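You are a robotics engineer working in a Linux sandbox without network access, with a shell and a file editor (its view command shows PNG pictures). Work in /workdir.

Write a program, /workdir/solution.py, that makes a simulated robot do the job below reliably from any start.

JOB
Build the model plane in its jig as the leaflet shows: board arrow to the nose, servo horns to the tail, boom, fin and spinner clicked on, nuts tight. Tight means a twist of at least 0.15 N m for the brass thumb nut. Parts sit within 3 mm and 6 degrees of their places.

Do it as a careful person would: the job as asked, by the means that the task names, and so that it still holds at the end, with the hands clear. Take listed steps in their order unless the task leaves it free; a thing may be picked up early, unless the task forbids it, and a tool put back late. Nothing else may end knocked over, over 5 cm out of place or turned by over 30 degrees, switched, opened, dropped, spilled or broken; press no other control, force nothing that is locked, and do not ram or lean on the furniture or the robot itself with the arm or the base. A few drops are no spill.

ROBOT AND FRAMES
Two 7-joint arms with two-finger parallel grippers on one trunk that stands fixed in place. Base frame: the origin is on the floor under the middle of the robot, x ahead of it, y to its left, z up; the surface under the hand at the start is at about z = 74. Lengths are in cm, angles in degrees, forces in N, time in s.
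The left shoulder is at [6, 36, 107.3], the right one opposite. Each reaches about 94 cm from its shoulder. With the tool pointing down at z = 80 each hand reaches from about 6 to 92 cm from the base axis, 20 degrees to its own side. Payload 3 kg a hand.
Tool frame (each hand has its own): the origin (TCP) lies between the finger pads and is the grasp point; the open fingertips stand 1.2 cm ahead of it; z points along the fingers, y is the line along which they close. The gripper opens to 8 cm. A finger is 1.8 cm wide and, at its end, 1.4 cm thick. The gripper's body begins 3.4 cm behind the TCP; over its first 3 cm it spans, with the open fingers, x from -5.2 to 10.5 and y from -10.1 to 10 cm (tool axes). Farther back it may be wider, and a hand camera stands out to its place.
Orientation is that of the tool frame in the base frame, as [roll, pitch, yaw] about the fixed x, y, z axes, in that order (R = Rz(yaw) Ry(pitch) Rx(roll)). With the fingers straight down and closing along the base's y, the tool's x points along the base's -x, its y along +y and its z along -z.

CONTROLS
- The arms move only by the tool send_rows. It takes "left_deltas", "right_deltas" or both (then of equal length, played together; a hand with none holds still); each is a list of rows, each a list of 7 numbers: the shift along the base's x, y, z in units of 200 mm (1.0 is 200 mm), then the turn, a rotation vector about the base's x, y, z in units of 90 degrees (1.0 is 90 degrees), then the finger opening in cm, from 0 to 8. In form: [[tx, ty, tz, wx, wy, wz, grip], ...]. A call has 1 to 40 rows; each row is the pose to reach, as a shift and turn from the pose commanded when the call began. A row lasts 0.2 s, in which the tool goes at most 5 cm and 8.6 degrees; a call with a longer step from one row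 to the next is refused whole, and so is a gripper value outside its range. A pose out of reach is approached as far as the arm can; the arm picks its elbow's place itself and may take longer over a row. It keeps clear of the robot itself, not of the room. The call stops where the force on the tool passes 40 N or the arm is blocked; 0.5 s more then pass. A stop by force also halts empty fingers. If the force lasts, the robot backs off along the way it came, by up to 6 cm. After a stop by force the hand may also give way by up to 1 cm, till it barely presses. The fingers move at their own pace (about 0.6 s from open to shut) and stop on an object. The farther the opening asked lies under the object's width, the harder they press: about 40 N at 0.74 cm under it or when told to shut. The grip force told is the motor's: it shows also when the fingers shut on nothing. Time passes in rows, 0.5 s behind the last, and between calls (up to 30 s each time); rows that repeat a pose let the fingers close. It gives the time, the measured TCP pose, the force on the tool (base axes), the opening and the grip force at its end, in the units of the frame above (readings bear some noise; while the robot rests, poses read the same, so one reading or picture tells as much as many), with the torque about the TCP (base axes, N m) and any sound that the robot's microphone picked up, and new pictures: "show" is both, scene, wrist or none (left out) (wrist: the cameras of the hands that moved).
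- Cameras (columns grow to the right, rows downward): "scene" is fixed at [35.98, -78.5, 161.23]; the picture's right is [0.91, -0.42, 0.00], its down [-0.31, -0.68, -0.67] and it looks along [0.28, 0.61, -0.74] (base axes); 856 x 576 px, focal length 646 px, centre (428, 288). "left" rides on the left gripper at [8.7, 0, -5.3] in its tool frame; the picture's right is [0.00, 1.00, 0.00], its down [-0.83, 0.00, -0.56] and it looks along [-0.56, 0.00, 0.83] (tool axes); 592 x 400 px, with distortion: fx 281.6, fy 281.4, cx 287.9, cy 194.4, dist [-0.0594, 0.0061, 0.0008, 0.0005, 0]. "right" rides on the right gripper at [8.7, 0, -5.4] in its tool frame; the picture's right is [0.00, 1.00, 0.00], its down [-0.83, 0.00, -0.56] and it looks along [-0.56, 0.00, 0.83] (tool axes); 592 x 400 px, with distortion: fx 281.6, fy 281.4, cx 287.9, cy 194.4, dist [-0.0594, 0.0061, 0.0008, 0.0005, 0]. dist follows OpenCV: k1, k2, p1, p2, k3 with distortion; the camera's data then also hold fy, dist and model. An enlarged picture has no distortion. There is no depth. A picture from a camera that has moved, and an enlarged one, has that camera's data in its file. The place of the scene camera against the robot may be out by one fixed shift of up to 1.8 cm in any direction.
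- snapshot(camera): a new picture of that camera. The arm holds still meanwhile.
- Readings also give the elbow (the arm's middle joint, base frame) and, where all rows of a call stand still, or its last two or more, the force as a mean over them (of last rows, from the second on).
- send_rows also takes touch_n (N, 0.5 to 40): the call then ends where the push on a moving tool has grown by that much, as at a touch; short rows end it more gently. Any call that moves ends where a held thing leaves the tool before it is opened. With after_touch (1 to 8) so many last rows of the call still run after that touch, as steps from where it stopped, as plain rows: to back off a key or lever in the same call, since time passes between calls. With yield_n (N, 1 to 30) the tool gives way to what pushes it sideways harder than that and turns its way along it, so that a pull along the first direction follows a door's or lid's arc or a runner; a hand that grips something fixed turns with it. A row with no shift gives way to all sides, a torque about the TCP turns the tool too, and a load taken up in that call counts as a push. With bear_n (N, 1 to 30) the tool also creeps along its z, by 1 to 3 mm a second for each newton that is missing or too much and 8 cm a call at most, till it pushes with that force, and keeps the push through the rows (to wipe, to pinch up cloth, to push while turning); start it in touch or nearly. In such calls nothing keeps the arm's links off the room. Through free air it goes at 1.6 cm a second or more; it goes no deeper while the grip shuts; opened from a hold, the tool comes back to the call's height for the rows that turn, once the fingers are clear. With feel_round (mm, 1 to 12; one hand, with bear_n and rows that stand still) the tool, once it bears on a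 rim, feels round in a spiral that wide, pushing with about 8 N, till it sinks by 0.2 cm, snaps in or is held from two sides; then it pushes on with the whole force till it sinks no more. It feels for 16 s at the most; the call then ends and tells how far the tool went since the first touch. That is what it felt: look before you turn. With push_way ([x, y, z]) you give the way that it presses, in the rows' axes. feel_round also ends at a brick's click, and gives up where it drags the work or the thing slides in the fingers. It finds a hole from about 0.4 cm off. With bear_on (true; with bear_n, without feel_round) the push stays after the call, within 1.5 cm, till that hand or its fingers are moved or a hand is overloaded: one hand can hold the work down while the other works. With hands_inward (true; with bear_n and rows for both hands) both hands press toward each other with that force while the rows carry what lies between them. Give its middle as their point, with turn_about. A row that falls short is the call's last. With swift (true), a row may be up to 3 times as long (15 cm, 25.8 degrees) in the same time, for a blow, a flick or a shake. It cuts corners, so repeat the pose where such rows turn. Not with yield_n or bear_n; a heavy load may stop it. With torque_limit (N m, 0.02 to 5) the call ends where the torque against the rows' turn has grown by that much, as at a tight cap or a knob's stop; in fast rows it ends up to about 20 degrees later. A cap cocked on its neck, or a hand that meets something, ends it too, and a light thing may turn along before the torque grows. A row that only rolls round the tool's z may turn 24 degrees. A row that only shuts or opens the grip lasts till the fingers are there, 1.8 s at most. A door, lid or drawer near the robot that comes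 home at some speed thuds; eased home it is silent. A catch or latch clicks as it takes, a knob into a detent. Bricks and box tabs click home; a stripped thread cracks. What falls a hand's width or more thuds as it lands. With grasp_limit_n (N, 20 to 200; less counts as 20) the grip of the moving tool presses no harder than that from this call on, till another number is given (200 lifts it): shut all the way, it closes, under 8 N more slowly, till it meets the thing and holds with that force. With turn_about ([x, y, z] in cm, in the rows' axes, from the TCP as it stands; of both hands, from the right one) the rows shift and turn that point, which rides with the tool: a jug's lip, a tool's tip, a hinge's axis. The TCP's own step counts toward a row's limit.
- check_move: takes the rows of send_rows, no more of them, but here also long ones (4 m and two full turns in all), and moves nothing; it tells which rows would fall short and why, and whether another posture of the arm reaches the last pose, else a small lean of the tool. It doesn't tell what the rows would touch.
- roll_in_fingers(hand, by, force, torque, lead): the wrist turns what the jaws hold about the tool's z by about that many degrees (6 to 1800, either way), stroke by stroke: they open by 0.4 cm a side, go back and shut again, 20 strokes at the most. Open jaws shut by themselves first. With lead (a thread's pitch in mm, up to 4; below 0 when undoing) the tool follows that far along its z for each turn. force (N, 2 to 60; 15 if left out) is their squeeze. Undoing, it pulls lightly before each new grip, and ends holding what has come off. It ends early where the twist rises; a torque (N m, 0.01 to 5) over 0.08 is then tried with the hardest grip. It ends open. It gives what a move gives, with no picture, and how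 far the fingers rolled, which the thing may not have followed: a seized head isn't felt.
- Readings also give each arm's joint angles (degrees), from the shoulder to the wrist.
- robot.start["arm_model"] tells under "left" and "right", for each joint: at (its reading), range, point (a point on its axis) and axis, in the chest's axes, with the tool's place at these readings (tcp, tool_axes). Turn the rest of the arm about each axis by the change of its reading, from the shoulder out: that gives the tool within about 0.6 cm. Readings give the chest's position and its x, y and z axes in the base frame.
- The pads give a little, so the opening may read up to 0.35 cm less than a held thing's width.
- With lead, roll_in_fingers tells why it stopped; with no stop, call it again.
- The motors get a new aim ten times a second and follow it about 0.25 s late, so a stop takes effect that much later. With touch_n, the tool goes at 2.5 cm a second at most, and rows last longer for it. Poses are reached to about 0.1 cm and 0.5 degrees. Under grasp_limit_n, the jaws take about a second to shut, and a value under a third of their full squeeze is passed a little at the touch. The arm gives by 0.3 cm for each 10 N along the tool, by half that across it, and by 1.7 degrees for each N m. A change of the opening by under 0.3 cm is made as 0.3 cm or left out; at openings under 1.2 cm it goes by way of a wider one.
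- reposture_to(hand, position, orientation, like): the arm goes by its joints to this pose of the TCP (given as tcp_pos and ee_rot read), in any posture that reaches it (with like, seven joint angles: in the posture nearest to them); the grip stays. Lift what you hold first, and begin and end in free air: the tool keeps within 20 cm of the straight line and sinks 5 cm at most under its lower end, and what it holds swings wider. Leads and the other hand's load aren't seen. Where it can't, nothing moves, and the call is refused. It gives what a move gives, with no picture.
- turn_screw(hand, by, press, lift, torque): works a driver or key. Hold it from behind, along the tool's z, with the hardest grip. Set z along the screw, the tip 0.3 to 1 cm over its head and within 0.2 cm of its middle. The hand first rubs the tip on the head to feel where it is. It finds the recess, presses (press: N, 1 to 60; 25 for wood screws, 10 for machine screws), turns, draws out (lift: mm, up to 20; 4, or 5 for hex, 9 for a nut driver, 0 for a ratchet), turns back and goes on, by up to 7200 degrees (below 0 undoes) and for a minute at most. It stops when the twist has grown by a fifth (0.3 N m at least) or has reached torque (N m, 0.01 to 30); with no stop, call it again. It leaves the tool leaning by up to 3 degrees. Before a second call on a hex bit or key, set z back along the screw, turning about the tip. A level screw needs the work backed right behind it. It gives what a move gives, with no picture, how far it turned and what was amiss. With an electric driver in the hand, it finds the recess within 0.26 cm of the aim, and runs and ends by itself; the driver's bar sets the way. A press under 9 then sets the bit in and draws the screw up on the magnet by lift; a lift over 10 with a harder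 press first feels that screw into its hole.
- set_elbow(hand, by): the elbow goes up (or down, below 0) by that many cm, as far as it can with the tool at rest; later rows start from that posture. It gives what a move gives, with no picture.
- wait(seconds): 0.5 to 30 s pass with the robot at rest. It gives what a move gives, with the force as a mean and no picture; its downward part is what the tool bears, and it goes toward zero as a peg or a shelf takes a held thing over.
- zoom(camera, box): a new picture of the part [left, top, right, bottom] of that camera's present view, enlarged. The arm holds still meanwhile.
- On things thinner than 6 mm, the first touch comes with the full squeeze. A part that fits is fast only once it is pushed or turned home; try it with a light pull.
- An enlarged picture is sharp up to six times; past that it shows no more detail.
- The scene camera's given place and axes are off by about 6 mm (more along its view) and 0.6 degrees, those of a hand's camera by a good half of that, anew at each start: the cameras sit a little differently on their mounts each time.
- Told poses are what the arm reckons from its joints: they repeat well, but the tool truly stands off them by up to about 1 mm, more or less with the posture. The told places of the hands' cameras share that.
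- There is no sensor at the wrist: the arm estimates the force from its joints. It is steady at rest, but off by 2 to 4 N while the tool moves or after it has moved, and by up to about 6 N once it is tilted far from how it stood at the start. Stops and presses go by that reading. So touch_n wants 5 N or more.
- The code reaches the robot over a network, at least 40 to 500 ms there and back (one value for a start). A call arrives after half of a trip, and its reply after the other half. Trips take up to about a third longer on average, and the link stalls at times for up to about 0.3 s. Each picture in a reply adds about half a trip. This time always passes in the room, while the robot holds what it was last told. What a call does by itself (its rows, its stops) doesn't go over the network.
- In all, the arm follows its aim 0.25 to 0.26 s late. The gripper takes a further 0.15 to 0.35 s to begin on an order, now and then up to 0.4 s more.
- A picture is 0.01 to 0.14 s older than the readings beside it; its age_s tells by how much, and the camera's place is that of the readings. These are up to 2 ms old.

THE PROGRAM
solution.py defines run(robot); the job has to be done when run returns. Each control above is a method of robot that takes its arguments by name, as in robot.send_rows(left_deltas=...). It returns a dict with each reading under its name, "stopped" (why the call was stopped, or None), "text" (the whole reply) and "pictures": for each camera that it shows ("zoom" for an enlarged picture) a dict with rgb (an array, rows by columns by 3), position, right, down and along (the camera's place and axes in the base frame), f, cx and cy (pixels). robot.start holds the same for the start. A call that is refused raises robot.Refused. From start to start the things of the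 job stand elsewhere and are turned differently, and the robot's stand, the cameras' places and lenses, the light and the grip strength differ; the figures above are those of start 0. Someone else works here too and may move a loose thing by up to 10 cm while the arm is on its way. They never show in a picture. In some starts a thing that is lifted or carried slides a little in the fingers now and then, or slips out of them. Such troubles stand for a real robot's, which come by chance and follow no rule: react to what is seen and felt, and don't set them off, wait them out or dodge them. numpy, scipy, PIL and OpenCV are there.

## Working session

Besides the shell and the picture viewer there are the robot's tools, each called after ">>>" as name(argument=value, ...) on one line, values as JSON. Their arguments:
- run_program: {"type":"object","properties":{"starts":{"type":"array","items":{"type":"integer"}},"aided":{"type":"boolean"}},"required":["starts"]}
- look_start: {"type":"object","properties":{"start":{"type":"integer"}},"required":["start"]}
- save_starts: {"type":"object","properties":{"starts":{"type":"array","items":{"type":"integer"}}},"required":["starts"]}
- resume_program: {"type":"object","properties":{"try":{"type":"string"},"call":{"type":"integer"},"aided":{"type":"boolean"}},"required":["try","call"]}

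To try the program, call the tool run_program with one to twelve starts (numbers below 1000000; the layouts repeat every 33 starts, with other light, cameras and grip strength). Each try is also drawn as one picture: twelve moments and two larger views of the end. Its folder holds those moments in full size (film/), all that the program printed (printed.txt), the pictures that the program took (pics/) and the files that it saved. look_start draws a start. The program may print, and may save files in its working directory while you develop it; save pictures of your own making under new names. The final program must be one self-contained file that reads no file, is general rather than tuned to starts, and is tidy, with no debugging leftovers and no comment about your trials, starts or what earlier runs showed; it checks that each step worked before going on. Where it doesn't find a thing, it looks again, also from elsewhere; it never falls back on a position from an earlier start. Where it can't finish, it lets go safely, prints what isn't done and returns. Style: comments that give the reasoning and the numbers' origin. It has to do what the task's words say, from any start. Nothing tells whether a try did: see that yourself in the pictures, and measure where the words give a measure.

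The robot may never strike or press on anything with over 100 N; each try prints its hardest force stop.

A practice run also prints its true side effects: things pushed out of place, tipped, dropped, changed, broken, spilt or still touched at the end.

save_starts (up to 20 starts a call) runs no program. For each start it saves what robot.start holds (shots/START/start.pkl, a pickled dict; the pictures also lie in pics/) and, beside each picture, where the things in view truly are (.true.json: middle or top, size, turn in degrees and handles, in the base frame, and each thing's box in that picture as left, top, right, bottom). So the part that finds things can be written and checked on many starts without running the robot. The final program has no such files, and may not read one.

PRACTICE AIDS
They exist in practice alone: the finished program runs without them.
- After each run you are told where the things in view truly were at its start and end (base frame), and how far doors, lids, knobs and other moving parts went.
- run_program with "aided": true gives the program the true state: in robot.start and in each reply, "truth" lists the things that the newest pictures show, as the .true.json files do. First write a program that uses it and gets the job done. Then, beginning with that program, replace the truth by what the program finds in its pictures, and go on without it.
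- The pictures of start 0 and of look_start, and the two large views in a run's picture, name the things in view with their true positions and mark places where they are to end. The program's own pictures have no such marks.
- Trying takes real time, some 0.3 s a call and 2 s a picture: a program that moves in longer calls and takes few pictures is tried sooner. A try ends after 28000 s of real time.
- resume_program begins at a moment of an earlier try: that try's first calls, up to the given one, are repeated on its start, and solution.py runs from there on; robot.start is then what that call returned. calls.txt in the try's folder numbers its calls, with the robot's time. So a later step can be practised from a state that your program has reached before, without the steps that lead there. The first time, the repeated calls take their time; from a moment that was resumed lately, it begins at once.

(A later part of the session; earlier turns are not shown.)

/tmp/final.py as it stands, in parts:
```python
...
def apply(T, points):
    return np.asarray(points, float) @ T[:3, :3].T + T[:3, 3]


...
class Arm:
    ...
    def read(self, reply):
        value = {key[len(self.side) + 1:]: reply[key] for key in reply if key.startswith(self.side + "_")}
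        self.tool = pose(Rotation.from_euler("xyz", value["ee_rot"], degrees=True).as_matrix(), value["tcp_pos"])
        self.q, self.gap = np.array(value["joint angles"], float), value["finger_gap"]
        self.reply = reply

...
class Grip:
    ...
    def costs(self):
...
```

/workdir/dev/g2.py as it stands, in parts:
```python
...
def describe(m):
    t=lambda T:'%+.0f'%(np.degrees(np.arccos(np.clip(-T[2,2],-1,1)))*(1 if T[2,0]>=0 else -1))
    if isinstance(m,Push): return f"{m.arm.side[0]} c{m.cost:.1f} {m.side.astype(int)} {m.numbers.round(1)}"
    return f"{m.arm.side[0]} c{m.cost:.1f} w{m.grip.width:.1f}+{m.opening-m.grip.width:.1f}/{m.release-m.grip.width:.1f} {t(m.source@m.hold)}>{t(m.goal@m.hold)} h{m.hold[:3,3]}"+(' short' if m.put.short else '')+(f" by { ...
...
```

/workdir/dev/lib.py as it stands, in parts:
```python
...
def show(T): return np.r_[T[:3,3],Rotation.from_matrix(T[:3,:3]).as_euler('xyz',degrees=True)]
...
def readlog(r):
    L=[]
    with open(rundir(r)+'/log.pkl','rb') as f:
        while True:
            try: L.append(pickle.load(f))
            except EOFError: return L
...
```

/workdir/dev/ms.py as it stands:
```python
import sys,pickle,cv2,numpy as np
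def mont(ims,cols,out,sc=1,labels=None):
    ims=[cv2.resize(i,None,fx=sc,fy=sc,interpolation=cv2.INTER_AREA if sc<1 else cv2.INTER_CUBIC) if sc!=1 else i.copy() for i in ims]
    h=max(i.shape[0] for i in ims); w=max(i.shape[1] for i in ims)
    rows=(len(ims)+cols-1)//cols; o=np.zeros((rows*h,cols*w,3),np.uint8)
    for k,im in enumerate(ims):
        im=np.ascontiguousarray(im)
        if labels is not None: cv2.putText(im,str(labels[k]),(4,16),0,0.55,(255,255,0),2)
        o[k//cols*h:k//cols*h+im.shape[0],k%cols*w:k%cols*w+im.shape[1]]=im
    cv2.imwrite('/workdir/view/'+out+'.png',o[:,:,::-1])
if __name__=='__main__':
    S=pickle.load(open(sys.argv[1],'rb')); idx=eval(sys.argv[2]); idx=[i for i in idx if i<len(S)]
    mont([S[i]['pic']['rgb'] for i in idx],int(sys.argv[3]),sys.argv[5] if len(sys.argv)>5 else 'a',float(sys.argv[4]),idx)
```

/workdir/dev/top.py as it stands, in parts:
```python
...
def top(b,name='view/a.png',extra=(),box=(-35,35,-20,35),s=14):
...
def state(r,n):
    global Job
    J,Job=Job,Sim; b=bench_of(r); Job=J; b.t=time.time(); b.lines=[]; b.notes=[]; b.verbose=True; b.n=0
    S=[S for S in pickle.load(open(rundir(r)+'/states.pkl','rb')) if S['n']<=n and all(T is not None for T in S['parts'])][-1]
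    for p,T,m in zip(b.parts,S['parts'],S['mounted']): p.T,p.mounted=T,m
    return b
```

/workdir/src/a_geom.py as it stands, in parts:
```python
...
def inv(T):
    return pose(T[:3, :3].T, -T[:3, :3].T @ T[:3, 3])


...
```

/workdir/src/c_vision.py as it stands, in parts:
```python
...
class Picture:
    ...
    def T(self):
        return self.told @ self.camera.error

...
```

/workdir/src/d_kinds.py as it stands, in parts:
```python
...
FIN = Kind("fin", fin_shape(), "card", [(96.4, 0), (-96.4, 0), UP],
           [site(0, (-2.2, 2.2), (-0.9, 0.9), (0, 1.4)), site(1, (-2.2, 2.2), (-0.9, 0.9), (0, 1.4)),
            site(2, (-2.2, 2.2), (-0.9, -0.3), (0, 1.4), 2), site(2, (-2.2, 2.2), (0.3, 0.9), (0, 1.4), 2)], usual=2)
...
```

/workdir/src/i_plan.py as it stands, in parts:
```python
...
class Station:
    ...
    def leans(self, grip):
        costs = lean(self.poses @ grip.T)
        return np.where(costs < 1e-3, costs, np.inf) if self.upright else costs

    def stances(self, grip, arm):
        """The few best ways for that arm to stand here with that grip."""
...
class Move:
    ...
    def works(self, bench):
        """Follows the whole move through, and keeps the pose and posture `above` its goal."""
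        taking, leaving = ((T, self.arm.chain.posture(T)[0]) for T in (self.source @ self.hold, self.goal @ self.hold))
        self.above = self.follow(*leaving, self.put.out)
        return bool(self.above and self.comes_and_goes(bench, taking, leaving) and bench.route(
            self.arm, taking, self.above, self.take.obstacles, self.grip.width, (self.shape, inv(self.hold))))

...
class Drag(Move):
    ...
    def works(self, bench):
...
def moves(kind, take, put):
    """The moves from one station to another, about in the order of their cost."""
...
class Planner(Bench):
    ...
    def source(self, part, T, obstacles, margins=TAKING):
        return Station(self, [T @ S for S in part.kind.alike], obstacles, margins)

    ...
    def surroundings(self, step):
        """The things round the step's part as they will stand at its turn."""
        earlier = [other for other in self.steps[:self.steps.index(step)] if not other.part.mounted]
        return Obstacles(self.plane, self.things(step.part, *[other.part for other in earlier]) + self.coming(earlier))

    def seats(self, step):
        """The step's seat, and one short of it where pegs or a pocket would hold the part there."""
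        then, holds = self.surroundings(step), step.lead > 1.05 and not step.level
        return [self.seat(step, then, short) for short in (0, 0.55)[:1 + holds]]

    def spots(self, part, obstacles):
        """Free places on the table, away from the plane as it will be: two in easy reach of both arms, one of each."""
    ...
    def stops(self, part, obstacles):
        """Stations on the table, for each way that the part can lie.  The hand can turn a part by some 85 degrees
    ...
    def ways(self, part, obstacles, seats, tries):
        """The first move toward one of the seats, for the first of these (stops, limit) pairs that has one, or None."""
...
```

```bash
cd /workdir; grep -n -i "fin\b\|TROUBLE\|REFUSED" runs/052_start31/log.txt | cut -c1-220 | head -60; cat dev/rec.py
```

```text
7:30 fin                merit 0.48 0.68/0.75 0.62/0.50 [  61.81  -51.08   75.05   96.4     0.06 -124.75]
48:63   TROUBLE it has slipped out of the fingers
193:417 fin move r c6.5 w4.4+0.6/0.7 -36>+46 h[0.   1.25 1.2 ]
197:430   TROUBLE the right arm refused reposture_to: it found no way there; nothing moved
198:433   TROUBLE outside the right arm refused reposture_to: it found no way there; nothing moved
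199:438 fin                merit 0.48 0.81/0.72 [  61.71  -51.14   75.07   96.4     0.01 -124.67]
200:438 fin move r c6.5 w4.4+0.6/0.7 -36>+46 h[0.   1.25 1.2 ]
204:449   TROUBLE the right arm refused reposture_to: it found no way there; nothing moved
205:452   TROUBLE outside the right arm refused reposture_to: it found no way there; nothing moved
206:457 fin                merit 0.47 0.80/0.71 [  61.68  -51.13   75.05   96.4     0.01 -124.48]
207:457 fin move r c0.1 w4.4+1.2/0.7 -6>-6 h[0.  0.5 0.7]
213:476 fin move l c0.0 w4.4+1.2/0.7 +4>+4 h[0.   0.45 0.62]
219:496 fin move l c0.0 w4.4+1.2/0.7 +4>+4 h[0.   0.45 0.62]
225:515 fin move l c0.0 w4.4+1.2/0.7 +4>+4 h[0.   0.45 0.62]
231:534 fin move l c0.0 w4.4+1.2/0.7 +4>+4 h[0.   0.45 0.62]


import pickle as _pk, time as _tm, traceback as _tb
np.set_printoptions(precision=2, suppress=True, linewidth=200)
def _pack(o):
    o = dict(o)
    if o.get("pictures"):
        o["pictures"] = {k: {**v, "rgb": cv2.imencode(".png", np.ascontiguousarray(v["rgb"]))[1].tobytes()} for k, v in o["pictures"].items()}
    return o
class Recorder:
    """dev only: keeps every call and reply"""
    def __init__(self, robot):
        self._r, self.start, self.Refused = robot, robot.start, robot.Refused
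        self._f = open("log.pkl", "wb"); self.n = 0
        self.note("start", _pack(robot.start))
    def note(self, *a):
        _pk.dump(a, self._f); self._f.flush()
    def __getattr__(self, name):
        def call(**kw):
            if self.n > 1500 + self.__dict__.get("n0", 0): raise RuntimeError("too many calls")
            try: o = getattr(self._r, name)(**kw)
            except self.Refused as e:
                self.note("refused", name, kw, str(e)); print("REFUSED", name, str(e)[:200]); raise
            self.n += 1; self.t = o.get("t") or self.__dict__.get("t")
            self.note("call", name, kw, _pack(o))
            return o
        return call
def guarded(f):
    def run(robot):
        robot = Recorder(robot); t0 = _tm.time()
        try: f(robot)
        except Exception:
            _tb.print_exc(limit=-3)
        print(robot.n, "calls, sim %.0f s, real %.0f s" % (getattr(robot, "t", 0) or 0, _tm.time() - t0))
    return run

import warnings; warnings.filterwarnings('ignore',message='Gimbal')
def show(T): return np.r_[T[:3,3],Rotation.from_matrix(T[:3,:3]).as_euler('xyz',degrees=True)]
def describe(m):
    t=lambda T:'%+.0f'%(np.degrees(np.arccos(np.clip(-T[2,2],-1,1)))*(1 if T[2,0]>=0 else -1))
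    if isinstance(m,Push): return f"{m.arm.side[0]} c{m.cost:.1f} {m.side.astype(int)} {m.numbers.round(1)}"
    return f"{m.arm.side[0]} c{m.cost:.1f} w{m.grip.width:.1f}+{m.opening-m.grip.width:.1f}/{m.release-m.grip.width:.1f} {t(m.source@m.hold)}>{t(m.goal@m.hold)} h{m.hold[:3,3]}"+(' short' if m.put.short else '')+(f" by {(m.goal-m.source)[:2,3]}" if isinstance(m,Drag) else '')
def state_of(b):
    return dict(plane=b.plane, leaflet=b.leaflet, cams=[(a.camera.error, a.camera.cast) for a in b.arms], parts=[p.T for p in b.parts],
                mounted=[p.mounted for p in b.parts], arms=[(a.aim, a.opening, 0) for a in b.arms], pushes=[p.pushes for p in b.parts], seen=[p.last_seen for p in b.parts], n=b.robot.n)
def harness(b):
    f = open("log.txt", "w"); states = []
    def log(*w): f.write("%d " % b.robot.n + " ".join(map(str, w)) + "\n"); f.flush()
    def checkpoint():
        states.append(state_of(b)); _pk.dump(states, open("states.pkl", "wb"))
        if len(states) == 1: _pk.dump(states[0], open("state.pkl", "wb"))
    b.log, b.checkpoint = log, checkpoint
def restore(b, S):
    b.plane, b.leaflet = S["plane"], S["leaflet"]
    for a, (e, c), (aim, op, ck) in zip(b.arms, S["cams"], S["arms"]): a.camera.error, a.camera.cast, a.aim, a.opening = e, c, aim, op
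    for p, T, m in zip(b.parts, S["parts"], S["mounted"]): p.T, p.mounted = T, m
    for p, k, s in zip(b.parts, S.get("pushes", []), S.get("seen", [])): p.pushes, p.last_seen = k, s
def said(arm): return " / ".join(arm.reply["text"].split("chest axes")[1].split("\n")[1:])[:420]
def resumed(robot, blob):
    import base64, zlib
    start, S = _pk.loads(zlib.decompress(base64.b64decode(blob)))
    robot._f.seek(0); robot._f.truncate(); robot.note("start", start)
    for _ in range(S["n"]): robot.note("call", "old", {}, {})
    robot.n = S["n"]
    robot.start = {**start, "pictures": {k: {**v, "rgb": cv2.imdecode(np.frombuffer(v["rgb"], np.uint8), 1)} for k, v in start["pictures"].items()}}
    b = Job(robot); harness(b); restore(b, S); o = robot.wait(seconds=0.5)
    for a in b.arms: a.read(o)
    b.checkpoint(); return b
Arm.force = property(lambda a: np.array(a.reply.get(a.side + "_mean force", a.reply[a.side + "_contact_force"]), float))
```

```bash
cd /workdir; cat > /tmp/a.py <<'E'
exec(open('/workdir/dev/lib.py').read())
L=readlog('052_start31'); n=0; last=None
for e in L:
    if e[0]=='call':
        n+=1
        if 'right_joint angles' in e[3]: last=e[3]
        if 417<=n<=433 and e[1]=='reposture_to': print(n,'ok  ',np.round(e[2]['position'],1),np.round(e[2]['orientation']),np.round(e[2]['like']),'->',np.round(e[3]['right_joint angles']))
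    if e[0]=='refused': print(n,'REF from',last['right_tcp_pos'],last['right_ee_rot'],np.round(last['right_joint angles']),'\n     to',np.round(e[2]['position'],1),np.round(e[2]['orientation']),np.round(e[2]['like']))
print(L[0][1]['arm_model']['right']['range'])
L=readlog('052_start28'); n=0
for e in L:
    if e[0]=='call':
        n+=1
        if 'right_joint angles' in e[3]: last=e[3]
    if e[0]=='refused': s=e[2]['hand']; print(n,'REF from',last[s+'_tcp_pos'],last[s+'_ee_rot'],np.round(last[s+'_joint angles']),'\n     to',np.round(e[2]['position'],1),np.round(e[2]['orientation']),np.round(e[2]['like']))
E
python /tmp/a.py; sed -n 186,215p runs/052_start31/log.txt | cut -c1-200
```

```text
116 REF from [30.01, -49.98, 111.97] [180.0, 0.0, -179.8] [-31. -53.   0. 155.   0.  78. -31.] 
     to [66.9  7.5 88.5] [-180.  -30.  -90.] [ 21.  32.  -0. 105.  45.  41.  76.]
419 ok   [ 33.  35. 112.] [180.   0. 180.] [  2. -55.   0. 156.   0.  79.   2.] -> [-30. -53.   0. 155.   0.  78. -30.]
420 ok   [ 57.5 -48.1  81.4] [180.  36. 145.] [  12.   28.  -27.  125. -140.    5. -194.] -> [  14.   28.  -28.  125. -143.    4. -191.]
430 ok   [ 60.7 -50.3  86.1] [-180.   36.  145.] [  21.   30.  -40.  117. -139.   -6. -193.] -> [  22.   31.  -41.  117. -140.   -6. -193.]
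430 REF from [60.69, -50.27, 86.05] [-179.6, 36.4, 145.2] [  22.   31.  -41.  117. -140.   -6. -193.] 
     to [ 52.8 -20.   86.1] [180. -46.  45.] [ 21.  12.  -3. 142. 129.  25.  30.]
430 REF from [60.69, -50.27, 86.05] [-179.6, 36.4, 145.2] [  22.   31.  -41.  117. -140.   -6. -193.] 
     to [ 66.8 -36.8  89.4] [-158.   -7.  -92.] [ 22.  21. -22. 130.  -5.   9. -82.]
430 REF from [60.69, -50.27, 86.05] [-179.6, 36.4, 145.2] [  22.   31.  -41.  117. -140.   -6. -193.] 
     to [ 67.8 -39.8  88.8] [149. -20.  32.] [  22.   26.  -31.  123.  -72.    2. -137.]
430 REF from [60.69, -50.27, 86.05] [-179.6, 36.4, 145.2] [  22.   31.  -41.  117. -140.   -6. -193.] 
     to [ 60.7 -50.3  82.2] [180.  36. 145.] [ 12.  33. -18. 138.  27. -23.   7.]
430 REF from [60.69, -50.27, 86.05] [-179.6, 36.4, 145.2] [  22.   31.  -41.  117. -140.   -6. -193.] 
     to [ 65.6 -39.2  83.9] [-167.  -29.  -36.] [ 17.  32. -29. 128. -56. -15. -93.]
430 REF from [60.69, -50.27, 86.05] [-179.6, 36.4, 145.2] [  22.   31.  -41.  117. -140.   -6. -193.] 
     to [ 62.4 -41.9  83.6] [151.  -6.  58.] [  20.   31.  -35.  123.  -98.  -10. -143.]
449 REF from [60.62, -50.27, 86.06] [-179.6, 36.3, 145.7] [  21.   30.  -40.  118. -139.   -6. -195.] 
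     to [ 52.8 -20.   86.1] [180. -46.  45.] [ 21.  12.  -3. 142. 129.  25.  30.]
449 REF from [60.62, -50.27, 86.06] [-179.6, 36.3, 145.7] [  21.   30.  -40.  118. -139.   -6. -195.] 
     to [ 66.7 -36.9  89.5] [-159.   -7.  -92.] [ 21.  21. -21. 130.  -5.  10. -83.]
449 REF from [60.62, -50.27, 86.06] [-179.6, 36.3, 145.7] [  21.   30.  -40.  118. -139.   -6. -195.] 
     to [ 67.7 -40.1  88.9] [149. -20.  32.] [  21.   25.  -31.  124.  -72.    2. -139.]
449 REF from [60.62, -50.27, 86.06] [-179.6, 36.3, 145.7] [  21.   30.  -40.  118. -139.   -6. -195.] 
     to [ 60.6 -50.4  82.2] [180.  36. 145.] [ 12.  33. -18. 139.  26. -23.   7.]
449 REF from [60.62, -50.27, 86.06] [-179.6, 36.3, 145.7] [  21.   30.  -40.  118. -139.   -6. -195.] 
     to [ 65.5 -39.4  84. ] [-167.  -29.  -35.] [ 16.  31. -29. 128. -56. -14. -94.]
449 REF from [60.62, -50.27, 86.06] [-179.6, 36.3, 145.7] [  21.   30.  -40.  118. -139.   -6. -195.] 
     to [ 62.4 -42.1  83.7] [151.  -6.  59.] [  19.   31.  -34.  123.  -97.  -10. -144.]
[[-164.0, 164.0], [-99.0, 99.0], [-164.0, 164.0], [6.0, 174.0], [-164.0, 164.0], [-33.0, 179.0], [-209.0, 119.0]]
361 REF from [49.54, -44.06, 86.05] [179.8, 36.4, -176.1] [  36.   10.  -41.  147.  136.   15. -140.] 
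     to [34.8  4.2 86. ] [180. -46. 180.] [ 43.  29.   1. 113.  30.  77.  26.]
403   sight 0.58/1252 [ 0.07 -0.   -0.12] [ 0.03 -0.02 -0.  ]
404   shut gap 1.54 of 1.60 19.1
411   hold 0.58 0.59/1213 [0.15 0.05 0.07] [-0.32  0.45 -0.03] [0.15 0.05 0.06] [-0.32  0.45 -0.03]
411   base 0.80/242 [ 0.08 -0.02 -0.07] [ 1.55 -0.05 -0.11] [0.05 0.35 0.49]
413   in left 0.15 of 2.40 [-1.4  1.8  4.5]  False
417   base 0.77/333 [0.11 0.01 0.03] [ 0.21  0.15 -0.29] [0.03 0.19 0.18]
417   seat 0.60/1261 [-0.   -0.02 -0.04] [ 0.13 -0.04  0.03]
417 fin move r c6.5 w4.4+0.6/0.7 -36>+46 h[0.   1.25 1.2 ]
423   sight 0.73/882 [ 0.01  0.07 -0.06] [ 0.07  0.08 -0.24]
427   sight 0.73/920 [ 0.   -0.01 -0.01] [-0.01  0.02 -0.1 ]
428   shut gap 4.31 of 4.40 10.2
430   TROUBLE the right arm refused reposture_to: it found no way there; nothing moved
433   TROUBLE outside the right arm refused reposture_to: it found no way there; nothing moved
438 fin                merit 0.48 0.81/0.72 [  61.71  -51.14   75.07   96.4     0.01 -124.67]
438 fin move r c6.5 w4.4+0.6/0.7 -36>+46 h[0.   1.25 1.2 ]
442   sight 0.72/878 [ 0.01  0.02 -0.06] [0.09 0.08 0.05]
446   sight 0.72/920 [ 0.03  0.02 -0.04] [ 0.03 -0.03 -0.13]
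447   shut gap 4.31 of 4.40 9.0
449   TROUBLE the right arm refused reposture_to: it found no way there; nothing moved
452   TROUBLE outside the right arm refused reposture_to: it found no way there; nothing moved
457 fin                merit 0.47 0.80/0.71 [  61.68  -51.13   75.05   96.4     0.01 -124.48]
457 fin move r c0.1 w4.4+1.2/0.7 -6>-6 h[0.  0.5 0.7]
461   sight 0.81/718 [ 0.05  0.01 -0.04] [0.12 0.1  0.11]
465   sight 0.70/1015 [ 0.06 -0.02 -0.03] [ 0.01  0.02 -0.19]
466   shut gap 4.32 of 4.40 10.5
472   hold 0.62 0.62/881 [ 0.08  0.07 -0.  ] [ 0.36  0.76 -0.24] [ 0.08  0.07 -0.01] [ 0.25  1.07 -0.43]
474   down 0.06135940211137231
476 fin move l c0.0 w4.4+1.2/0.7 +4>+4 h[0.   0.45 0.62]
482   sight 0.73/658 [-0.02 -0.02 -0.05] [-0.08 -0.11  0.31]
486   sight 0.75/853 [-0.01  0.   -0.06] [-0.07  0.02 -0.01]
```

```bash
cd /workdir; cat > /tmp/b.py <<'E'
exec(open('/workdir/dev/top.py').read())
b=state('052_start31',500); top(b,box=(-50,55,-45,35),s=10)
st=[s for s in b.steps if s.kind is FIN][0]; p=st.part
print(show(inv(b.plane)@p.T), show(b.plane))
for s in b.spots(p,b.surroundings(st)): print('spot',s,apply(inv(b.plane),s))
t=time.time()
for seat in b.seats(st):
    print('seat',seat.short,[a.side for a in seat.arms])
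    for g in FIN.grips:
        for arm in seat.arms:
            if seat.leans(g).min()<np.inf and g.costs.min()<np.inf:
                S=seat.stances(g,arm)
                if S: print('  ',arm.side,'axis',g.axis,'w%.1f'%g.width,'gcost',g.cost,show(g.T).round(0),'cost %.1f'%(S[0].cost+(g.costs+S[0].crowding).min()), 'tool z',(S[0].T@g.T)[:3,2])
print(time.time()-t)
E
python /tmp/b.py; grep -n "FIN = " -A14 src/d_kinds.py src/b_kit.py | head -60
```

```text
[ 13.85 -16.47   1.05  96.4    0.   150.62] [ 66.93  -3.64  74.05   0.     0.   -90.02]
spot [ 53.78 -19.63  74.05] [ 16.   -13.15   0.  ]
spot [ 61.77 -45.64  74.05] [42.   -5.15  0.  ]
spot [47.8  36.37 74.05] [-40.   -19.15   0.  ]
spot [ 65.77 -33.64  74.05] [30.   -1.15  0.  ]
seat 0 ['left', 'right']
   right axis 0 w4.4 gcost 0.0 [  0.   0.   1. 180.  60. -90.] cost 4.4 tool z [ 0.87 -0.01 -0.5 ]
   left axis 0 w4.4 gcost 0.0 [  0.   0.   1. 180.  50. -90.] cost 6.1 tool z [ 0.77 -0.01 -0.64]
   right axis 0 w4.4 gcost 0.0 [  0.   0.   1. 180.  50. -90.] cost 3.6 tool z [ 0.77 -0.01 -0.64]
   left axis 0 w4.4 gcost 0.0 [  0.   0.   1. 180. -30. -90.] cost 1.8 tool z [-0.5   0.01 -0.87]
   left axis 0 w4.4 gcost 0.0 [  0.   0.   1. 180. -40. -90.] cost 2.2 tool z [-0.64  0.01 -0.77]
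   left axis 0 w4.4 gcost 0.0 [  0.   0.   1. 180. -30.  90.] cost 1.9 tool z [ 0.5  -0.01 -0.87]
   right axis 0 w4.4 gcost 0.0 [  0.   0.   1. 180. -30.  90.] cost 2.3 tool z [ 0.5  -0.01 -0.87]
   left axis 0 w4.4 gcost 0.0 [  0.   0.   1. 180. -40.  90.] cost 2.8 tool z [ 0.64 -0.01 -0.77]
   right axis 0 w4.4 gcost 0.0 [  0.   0.   1. 180. -40.  90.] cost 2.4 tool z [ 0.64 -0.01 -0.77]
   left axis 0 w4.4 gcost 0.0 [  0.   0.   1. 180. -50.  90.] cost 5.1 tool z [ 0.77 -0.01 -0.64]
   right axis 0 w4.4 gcost 0.0 [  0.   0.   1. 180. -50.  90.] cost 3.6 tool z [ 0.77 -0.01 -0.64]
   left axis 1 w1.8 gcost 0.0 [  0.   0.   1. 180.  40.   0.] cost 4.7 tool z [ 0.01  0.64 -0.77]
   right axis 1 w1.8 gcost 0.0 [  0.   0.   1. 180.  40.   0.] cost 3.6 tool z [ 0.01  0.64 -0.77]
   left axis 1 w1.8 gcost 0.0 [  0.   0.   1. 180.  30.   0.] cost 2.7 tool z [ 0.01  0.5  -0.87]
   right axis 1 w1.8 gcost 0.0 [  0.   0.   1. 180.  30.   0.] cost 2.0 tool z [ 0.01  0.5  -0.87]
   left axis 1 w1.8 gcost 0.0 [  0.   0.   1. 180. -40.   0.] cost 2.6 tool z [-0.01 -0.64 -0.77]
   left axis 1 w1.8 gcost 0.0 [  0.   0.   1. 180. -50.   0.] cost 2.5 tool z [-0.01 -0.77 -0.64]
   left axis 1 w1.8 gcost 0.0 [  0.   0.   1. 180. -60.   0.] cost 2.1 tool z [-0.01 -0.87 -0.5 ]
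   left axis 1 w1.8 gcost 0.0 [  0.   0.   1. 180. -70.   0.] cost 2.4 tool z [-0.01 -0.94 -0.34]
   left axis 1 w1.8 gcost 0.0 [  0.   0.   1. 180. -80.   0.] cost 2.7 tool z [-0.01 -0.98 -0.17]
   left axis 1 w1.8 gcost 0.0 [  0.   0.   1. 180. -90.   0.] cost 3.1 tool z [-0.01 -1.    0.  ]
   left axis 1 w1.8 gcost 0.0 [ 0.  0.  1. -0. 90.  0.] cost 4.4 tool z [-0.01 -1.    0.  ]
   left axis 1 w1.8 gcost 0.0 [  0.   0.   1. 180.  80. 180.] cost 2.7 tool z [-0.01 -0.98 -0.17]
   left axis 1 w1.8 gcost 0.0 [  0.   0.   1. 180.  70. 180.] cost 2.4 tool z [-0.01 -0.94 -0.34]
   left axis 1 w1.8 gcost 0.0 [  0.   0.   1. 180.  60. 180.] cost 2.4 tool z [-0.01 -0.87 -0.5 ]
   left axis 1 w1.8 gcost 0.0 [  0.   0.   1. 180. -10. 180.] cost 2.0 tool z [ 0.    0.17 -0.98]
   left axis 1 w1.8 gcost 0.0 [  0.   0.   1. 180. -20. 180.] cost 1.2 tool z [ 0.    0.34 -0.94]
   left axis 1 w1.8 gcost 0.0 [  0.   0.   1. 180. -30. 180.] cost 1.1 tool z [ 0.01  0.5  -0.87]
   right axis 1 w1.8 gcost 0.0 [  0.   0.   1. 180. -30. 180.] cost 2.3 tool z [ 0.01  0.5  -0.87]
   left axis 1 w1.8 gcost 0.0 [  0.   0.   1. 180. -40. 180.] cost 1.3 tool z [ 0.01  0.64 -0.77]
   right axis 1 w1.8 gcost 0.0 [  0.   0.   1. 180. -40. 180.] cost 1.7 tool z [ 0.01  0.64 -0.77]
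   left axis 1 w1.8 gcost 0.0 [  0.   0.   1. 180. -50. 180.] cost 1.6 tool z [ 0.01  0.77 -0.64]
   right axis 1 w1.8 gcost 0.0 [  0.   0.   1. 180. -50. 180.] cost 1.7 tool z [ 0.01  0.77 -0.64]
   left axis 1 w1.8 gcost 0.0 [  0.   0.   1. 180. -60. 180.] cost 3.0 tool z [ 0.01  0.87 -0.5 ]
   right axis 1 w1.8 gcost 0.0 [  0.   0.   1. 180. -60. 180.] cost 3.2 tool z [ 0.01  0.87 -0.5 ]
seat 0.55 ['left', 'right']
   right axis 0 w4.4 gcost 0.0 [  0.   0.   1. 180.  70. -90.] cost 3.6 tool z [ 0.94 -0.01 -0.34]
   right axis 0 w4.4 gcost 0.0 [  0.   0.   1. 180.  60. -90.] cost 2.1 tool z [ 0.87 -0.01 -0.5 ]
   left axis 0 w4.4 gcost 0.0 [  0.   0.   1. 180.  50. -90.] cost 4.0 tool z [ 0.77 -0.01 -0.64]
   right axis 0 w4.4 gcost 0.0 [  0.   0.   1. 180.  50. -90.] cost 1.5 tool z [ 0.77 -0.01 -0.64]
   left axis 0 w4.4 gcost 0.0 [  0.   0.   1. 180. -20. -90.] cost 1.9 tool z [-0.34  0.   -0.94]
   left axis 0 w4.4 gcost 0.0 [  0.   0.   1. 180. -30. -90.] cost 1.0 tool z [-0.5   0.01 -0.87]
   left axis 0 w4.4 gcost 0.0 [  0.   0.   1. 180. -40. -90.] cost 1.4 tool z [-0.64  0.01 -0.77]
   left axis 0 w4.4 gcost 0.0 [  0.   0.   1. 180. -20.  90.] cost 1.9 tool z [ 0.34 -0.   -0.94]
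   left axis 0 w4.4 gcost 0.0 [  0.   0.   1. 180. -30.  90.] cost 1.1 tool z [ 0.5  -0.01 -0.87]
   right axis 0 w4.4 gcost 0.0 [  0.   0.   1. 180. -30.  90.] cost 1.6 tool z [ 0.5  -0.01 -0.87]
   left axis 0 w4.4 gcost 0.0 [  0.   0.   1. 180. -40.  90.] cost 1.8 tool z [ 0.64 -0.01 -0.77]
   right axis 0 w4.4 gcost 0.0 [  0.   0.   1. 180. -40.  90.] cost 1.5 tool z [ 0.64 -0.01 -0.77]
   left axis 0 w4.4 gcost 0.0 [  0.   0.   1. 180. -50.  90.] cost 2.9 tool z [ 0.77 -0.01 -0.64]
   right axis 0 w4.4 gcost 0.0 [  0.   0.   1. 180. -50.  90.] cost 1.5 tool z [ 0.77 -0.01 -0.64]
   left axis 0 w4.4 gcost 0.0 [  0.   0.   1. 180. -60.  90.] cost 6.1 tool z [ 0.87 -0.01 -0.5 ]
   right axis 0 w4.4 gcost 0.0 [  0.   0.   1. 180. -60.  90.] cost 3.5 tool z [ 0.87 -0.01 -0.5 ]
   left axis 1 w1.8 gcost 0.0 [  0.   0.   1. 180.  40.   0.] cost 3.3 tool z [ 0.01  0.64 -0.77]
   right axis 1 w1.8 gcost 0.0 [  0.   0.   1. 180.  40.   0.] cost 2.2 tool z [ 0.01  0.64 -0.77]
   left axis 1 w1.8 gcost 0.0 [  0.   0.   1. 180.  30.   0.] cost 2.7 tool z [ 0.01  0.5  -0.87]
   right axis 1 w1.8 gcost 0.0 [  0.   0.   1. 180.  30.   0.] cost 2.0 tool z [ 0.01  0.5  -0.87]
   left axis 1 w1.8 gcost 0.0 [  0.   0.   1. 180. -40.   0.] cost 2.1 tool z [-0.01 -0.64 -0.77]
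   left axis 1 w1.8 gcost 0.0 [  0.   0.   1. 180. -50.   0.] cost 1.4 tool z [-0.01 -0.77 -0.64]
   left axis 1 w1.8 gcost 0.0 [  0.   0.   1. 180. -60.   0.] cost 1.4 tool z [-0.01 -0.87 -0.5 ]
   left axis 1 w1.8 gcost 0.0 [  0.   0.   1. 180. -70.   0.] cost 1.7 tool z [-0.01 -0.94 -0.34]
   left axis 1 w1.8 gcost 0.0 [  0.   0.   1. 180. -80.   0.] cost 2.2 tool z [-0.01 -0.98 -0.17]
   left axis 1 w1.8 gcost 0.0 [  0.   0.   1. 180. -90.   0.] cost 2.8 tool z [-0.01 -1.    0.  ]
   left axis 1 w1.8 gcost 0.0 [ 0.  0.  1. -0. 90.  0.] cost 3.1 tool z [-0.01 -1.    0.  ]
   left axis 1 w1.8 gcost 0.0 [  0.   0.   1. 180.  80. 180.] cost 2.2 tool z [-0.01 -0.98 -0.17]
   left axis 1 w1.8 gcost 0.0 [  0.   0.   1. 180.  70. 180.] cost 1.8 tool z [-0.01 -0.94 -0.34]
   left axis 1 w1.8 gcost 0.0 [  0.   0.   1. 180.  60. 180.] cost 2.2 tool z [-0.01 -0.87 -0.5 ]
   left axis 1 w1.8 gcost 0.0 [  0.   0.   1. 180. -10. 180.] cost 2.0 tool z [ 0.    0.17 -0.98]
   left axis 1 w1.8 gcost 0.0 [  0.   0.   1. 180. -20. 180.] cost 0.7 tool z [ 0.    0.34 -0.94]
   left axis 1 w1.8 gcost 0.0 [  0.   0.   1. 180. -30. 180.] cost 0.6 tool z [ 0.01  0.5  -0.87]
   right axis 1 w1.8 gcost 0.0 [  0.   0.   1. 180. -30. 180.] cost 1.8 tool z [ 0.01  0.5  -0.87]
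   left axis 1 w1.8 gcost 0.0 [  0.   0.   1. 180. -40. 180.] cost 0.7 tool z [ 0.01  0.64 -0.77]
   right axis 1 w1.8 gcost 0.0 [  0.   0.   1. 180. -40. 180.] cost 1.1 tool z [ 0.01  0.64 -0.77]
   left axis 1 w1.8 gcost 0.0 [  0.   0.   1. 180. -50. 180.] cost 0.9 tool z [ 0.01  0.77 -0.64]
   right axis 1 w1.8 gcost 0.0 [  0.   0.   1. 180. -50. 180.] cost 1.1 tool z [ 0.01  0.77 -0.64]
   left axis 1 w1.8 gcost 0.0 [  0.   0.   1. 180. -60. 180.] cost 2.1 tool z [ 0.01  0.87 -0.5 ]
   right axis 1 w1.8 gcost 0.0 [  0.   0.   1. 180. -60. 180.] cost 2.3 tool z [ 0.01  0.87 -0.5 ]
0.40433645248413086
src/d_kinds.py:108:FIN = Kind("fin", fin_shape(), "card", [(96.4, 0), (-96.4, 0), UP],
src/d_kinds.py-109-           [site(0, (-2.2, 2.2), (-0.9, 0.9), (0, 1.4)), site(1, (-2.2, 2.2), (-0.9, 0.9), (0, 1.4)),
src/d_kinds.py-110-            site(2, (-2.2, 2.2), (-0.9, -0.3), (0, 1.4), 2), site(2, (-2.2, 2.2), (0.3, 0.9), (0, 1.4), 2)], usual=2)
src/d_kinds.py-111-WINGS = [Kind(f"{paint}-tipped wing", wing_shape(s, paint), paint + " card", [UP, (180 + 12 * s, 0)],
src/d_kinds.py-112-              [site(1, (-2.4, 2.4), (-0.9, 0.9), (0.3, 3)), site(0, (-2.4, 2.4), (-0.9, 0.9), (0.3, 3), 0.6)])
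src/d_kinds.py-113-         for s, paint in ((1, "red"), (-1, "green"))]
src/d_kinds.py-114-BRIDGE = Kind("bridge", bridge_shape(), "orange", [UP],
src/d_kinds.py-115-              [site(0, (-1.3, 1.3), (y - 2, y + 2), (0, 0.79), abs(y) / 3) for y in (0, 4.7)], 2)
src/d_kinds.py-116-NUT = Kind("thumb nut", nut_shape(), "brass", [UP, OVER, FRONT], [site(1, (0, 0), (-1.2, 1.2), (0.4, 1.25))], 24)
src/d_kinds.py-117-MOTOR = Kind("motor", motor_shape(), "red", [UP, (0, 101.7)], [site(1, (0, 0), (-1.4, 1.4), (0.4, 2.82))], 4)
src/d_kinds.py-118-PROPELLER = Kind("propeller", propeller_shape(), "black", [UP], [site(1, (0, 0), (-0.75, 0.75), (0, 1))], 2)
src/d_kinds.py-119-SPINNER = Kind("spinner", spinner_shape(), "white", [(0, 97), UP], [site(1, (0, 0), (-1.1, 1.1), (0, 1.16))], 24, usual=2)
src/d_kinds.py-120-
src/d_kinds.py-121-# Large and distinct parts are looked for first, so that their pixels can't be taken for a smaller one's.
src/d_kinds.py-122-KIT = [*WINGS, TAILPLANE, FIN, BOOM, BRIDGE, BATTERY, PROPELLER, MOTOR, BOARD, RECEIVER, *[NUT] * 2, *[SPACER] * 4,
```

View /workdir/view/a.png

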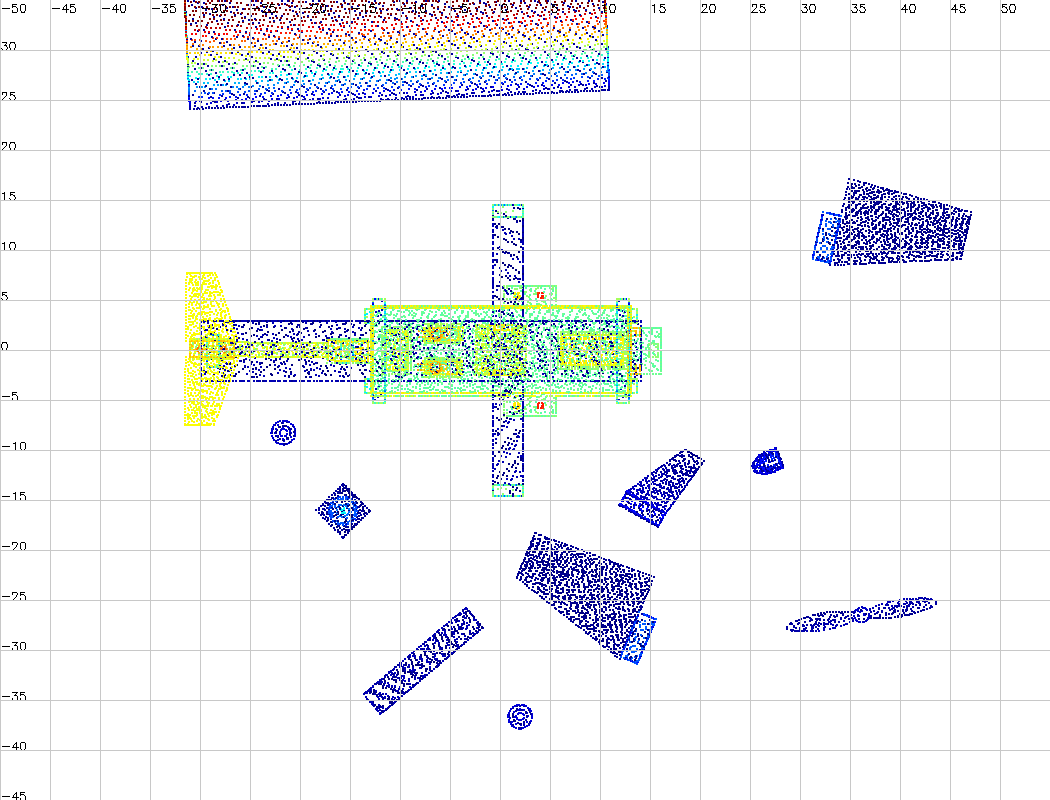

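```bash
cd /workdir; cat > /tmp/c.py <<'E'
exec(open('/workdir/dev/top.py').read())
b=state('052_start31',500)
st=[s for s in b.steps if s.kind is FIN][0]; p=st.part
ob=b.surroundings(st); seats=b.seats(st); via=b.stops(p,ob)
T0=p.T
# which upright stops lead to the seat
for k,stop in enumerate(via):
    print(k,apply(inv(b.plane),stop.poses[:,:3,3].mean(0)).round(0),'up %.1f'%stop.poses[0][2,2],len(stop.poses),[a.side for a in stop.arms])
for tries in ((0,5),(1,5),(0,14),(1,14),(2,14)):
    t=time.time(); m=b.ways(p,ob,seats,(tries,)); print(tries,m and describe(m),'%.1f s'%(time.time()-t),flush=True)
take=b.source(p,p.T,ob)
for k,stop in enumerate(via):
    t=time.time(); M=list(itertools.islice(moves(FIN,take,stop),80)); print(k,len(M),M and describe(M[0]),sum(m.works(b) for m in M[:6]),'%.1f'%(time.time()-t),flush=True)
E
python /tmp/c.py
```

```text
0 [ 16. -13.   1.] up -0.1 18 ['left', 'right']
1 [ 16. -13.   1.] up -0.1 18 ['left', 'right']
2 [ 16. -13.   2.] up -0.3 32 ['left', 'right']
3 [ 16. -13.   0.] up 1.0 18 ['left', 'right']
4 [ 16. -13.   0.] up 1.0 32 ['left', 'right']
5 [42. -5.  1.] up -0.1 18 ['left', 'right']
6 [42. -5.  1.] up -0.1 18 ['left', 'right']
7 [42. -5.  2.] up -0.3 32 ['left', 'right']
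8 [42. -5.  0.] up 1.0 18 ['left', 'right']
9 [42. -5.  0.] up 1.0 32 ['left', 'right']
10 [-40. -19.   1.] up -0.1 18 ['left', 'right']
11 [-40. -19.   1.] up -0.1 18 ['left', 'right']
12 [-40. -19.   2.] up -0.3 32 ['left', 'right']
13 [-40. -19.  -0.] up 1.0 18 ['left', 'right']
14 [-40. -19.   0.] up 1.0 32 ['left', 'right']
15 [30. -1.  1.] up -0.1 18 ['left', 'right']
16 [30. -1.  1.] up -0.1 18 ['left', 'right']
17 [30. -1.  2.] up -0.3 32 ['left', 'right']
18 [30. -1.  0.] up 1.0 18 ['left', 'right']
19 [30. -1.  0.] up 1.0 32 ['left', 'right']
(0, 5) None 0.1 s
(1, 5) None 8.7 s
(0, 14) None 0.1 s
(1, 14) None 8.7 s
(2, 14) None 33.7 s
0 80 l c0.0 w4.4+1.2/0.7 +4>+4 h[0.   0.45 0.62] 6 2.0
1 0 [] 0 0.0
2 0 [] 0 0.0
3 0 [] 0 0.0
4 0 [] 0 0.0
5 80 r c0.0 w4.4+1.2/0.7 +4>+4 h[0.   0.45 0.62] 6 2.2
6 0 [] 0 0.0
7 0 [] 0 0.0
8 0 [] 0 0.0
9 0 [] 0 0.0
10 80 l c0.0 w4.4+1.2/0.7 +4>+4 h[0.   0.45 0.62] 6 2.5
11 0 [] 0 0.0
12 0 [] 0 0.0
13 0 [] 0 0.0
14 0 [] 0 0.0
15 80 r c0.0 w4.4+1.2/0.7 +4>+4 h[0.   0.45 0.62] 6 2.2
16 0 [] 0 0.0
17 0 [] 0 0.0
18 0 [] 0 0.0
19 0 [] 0 0.0
```

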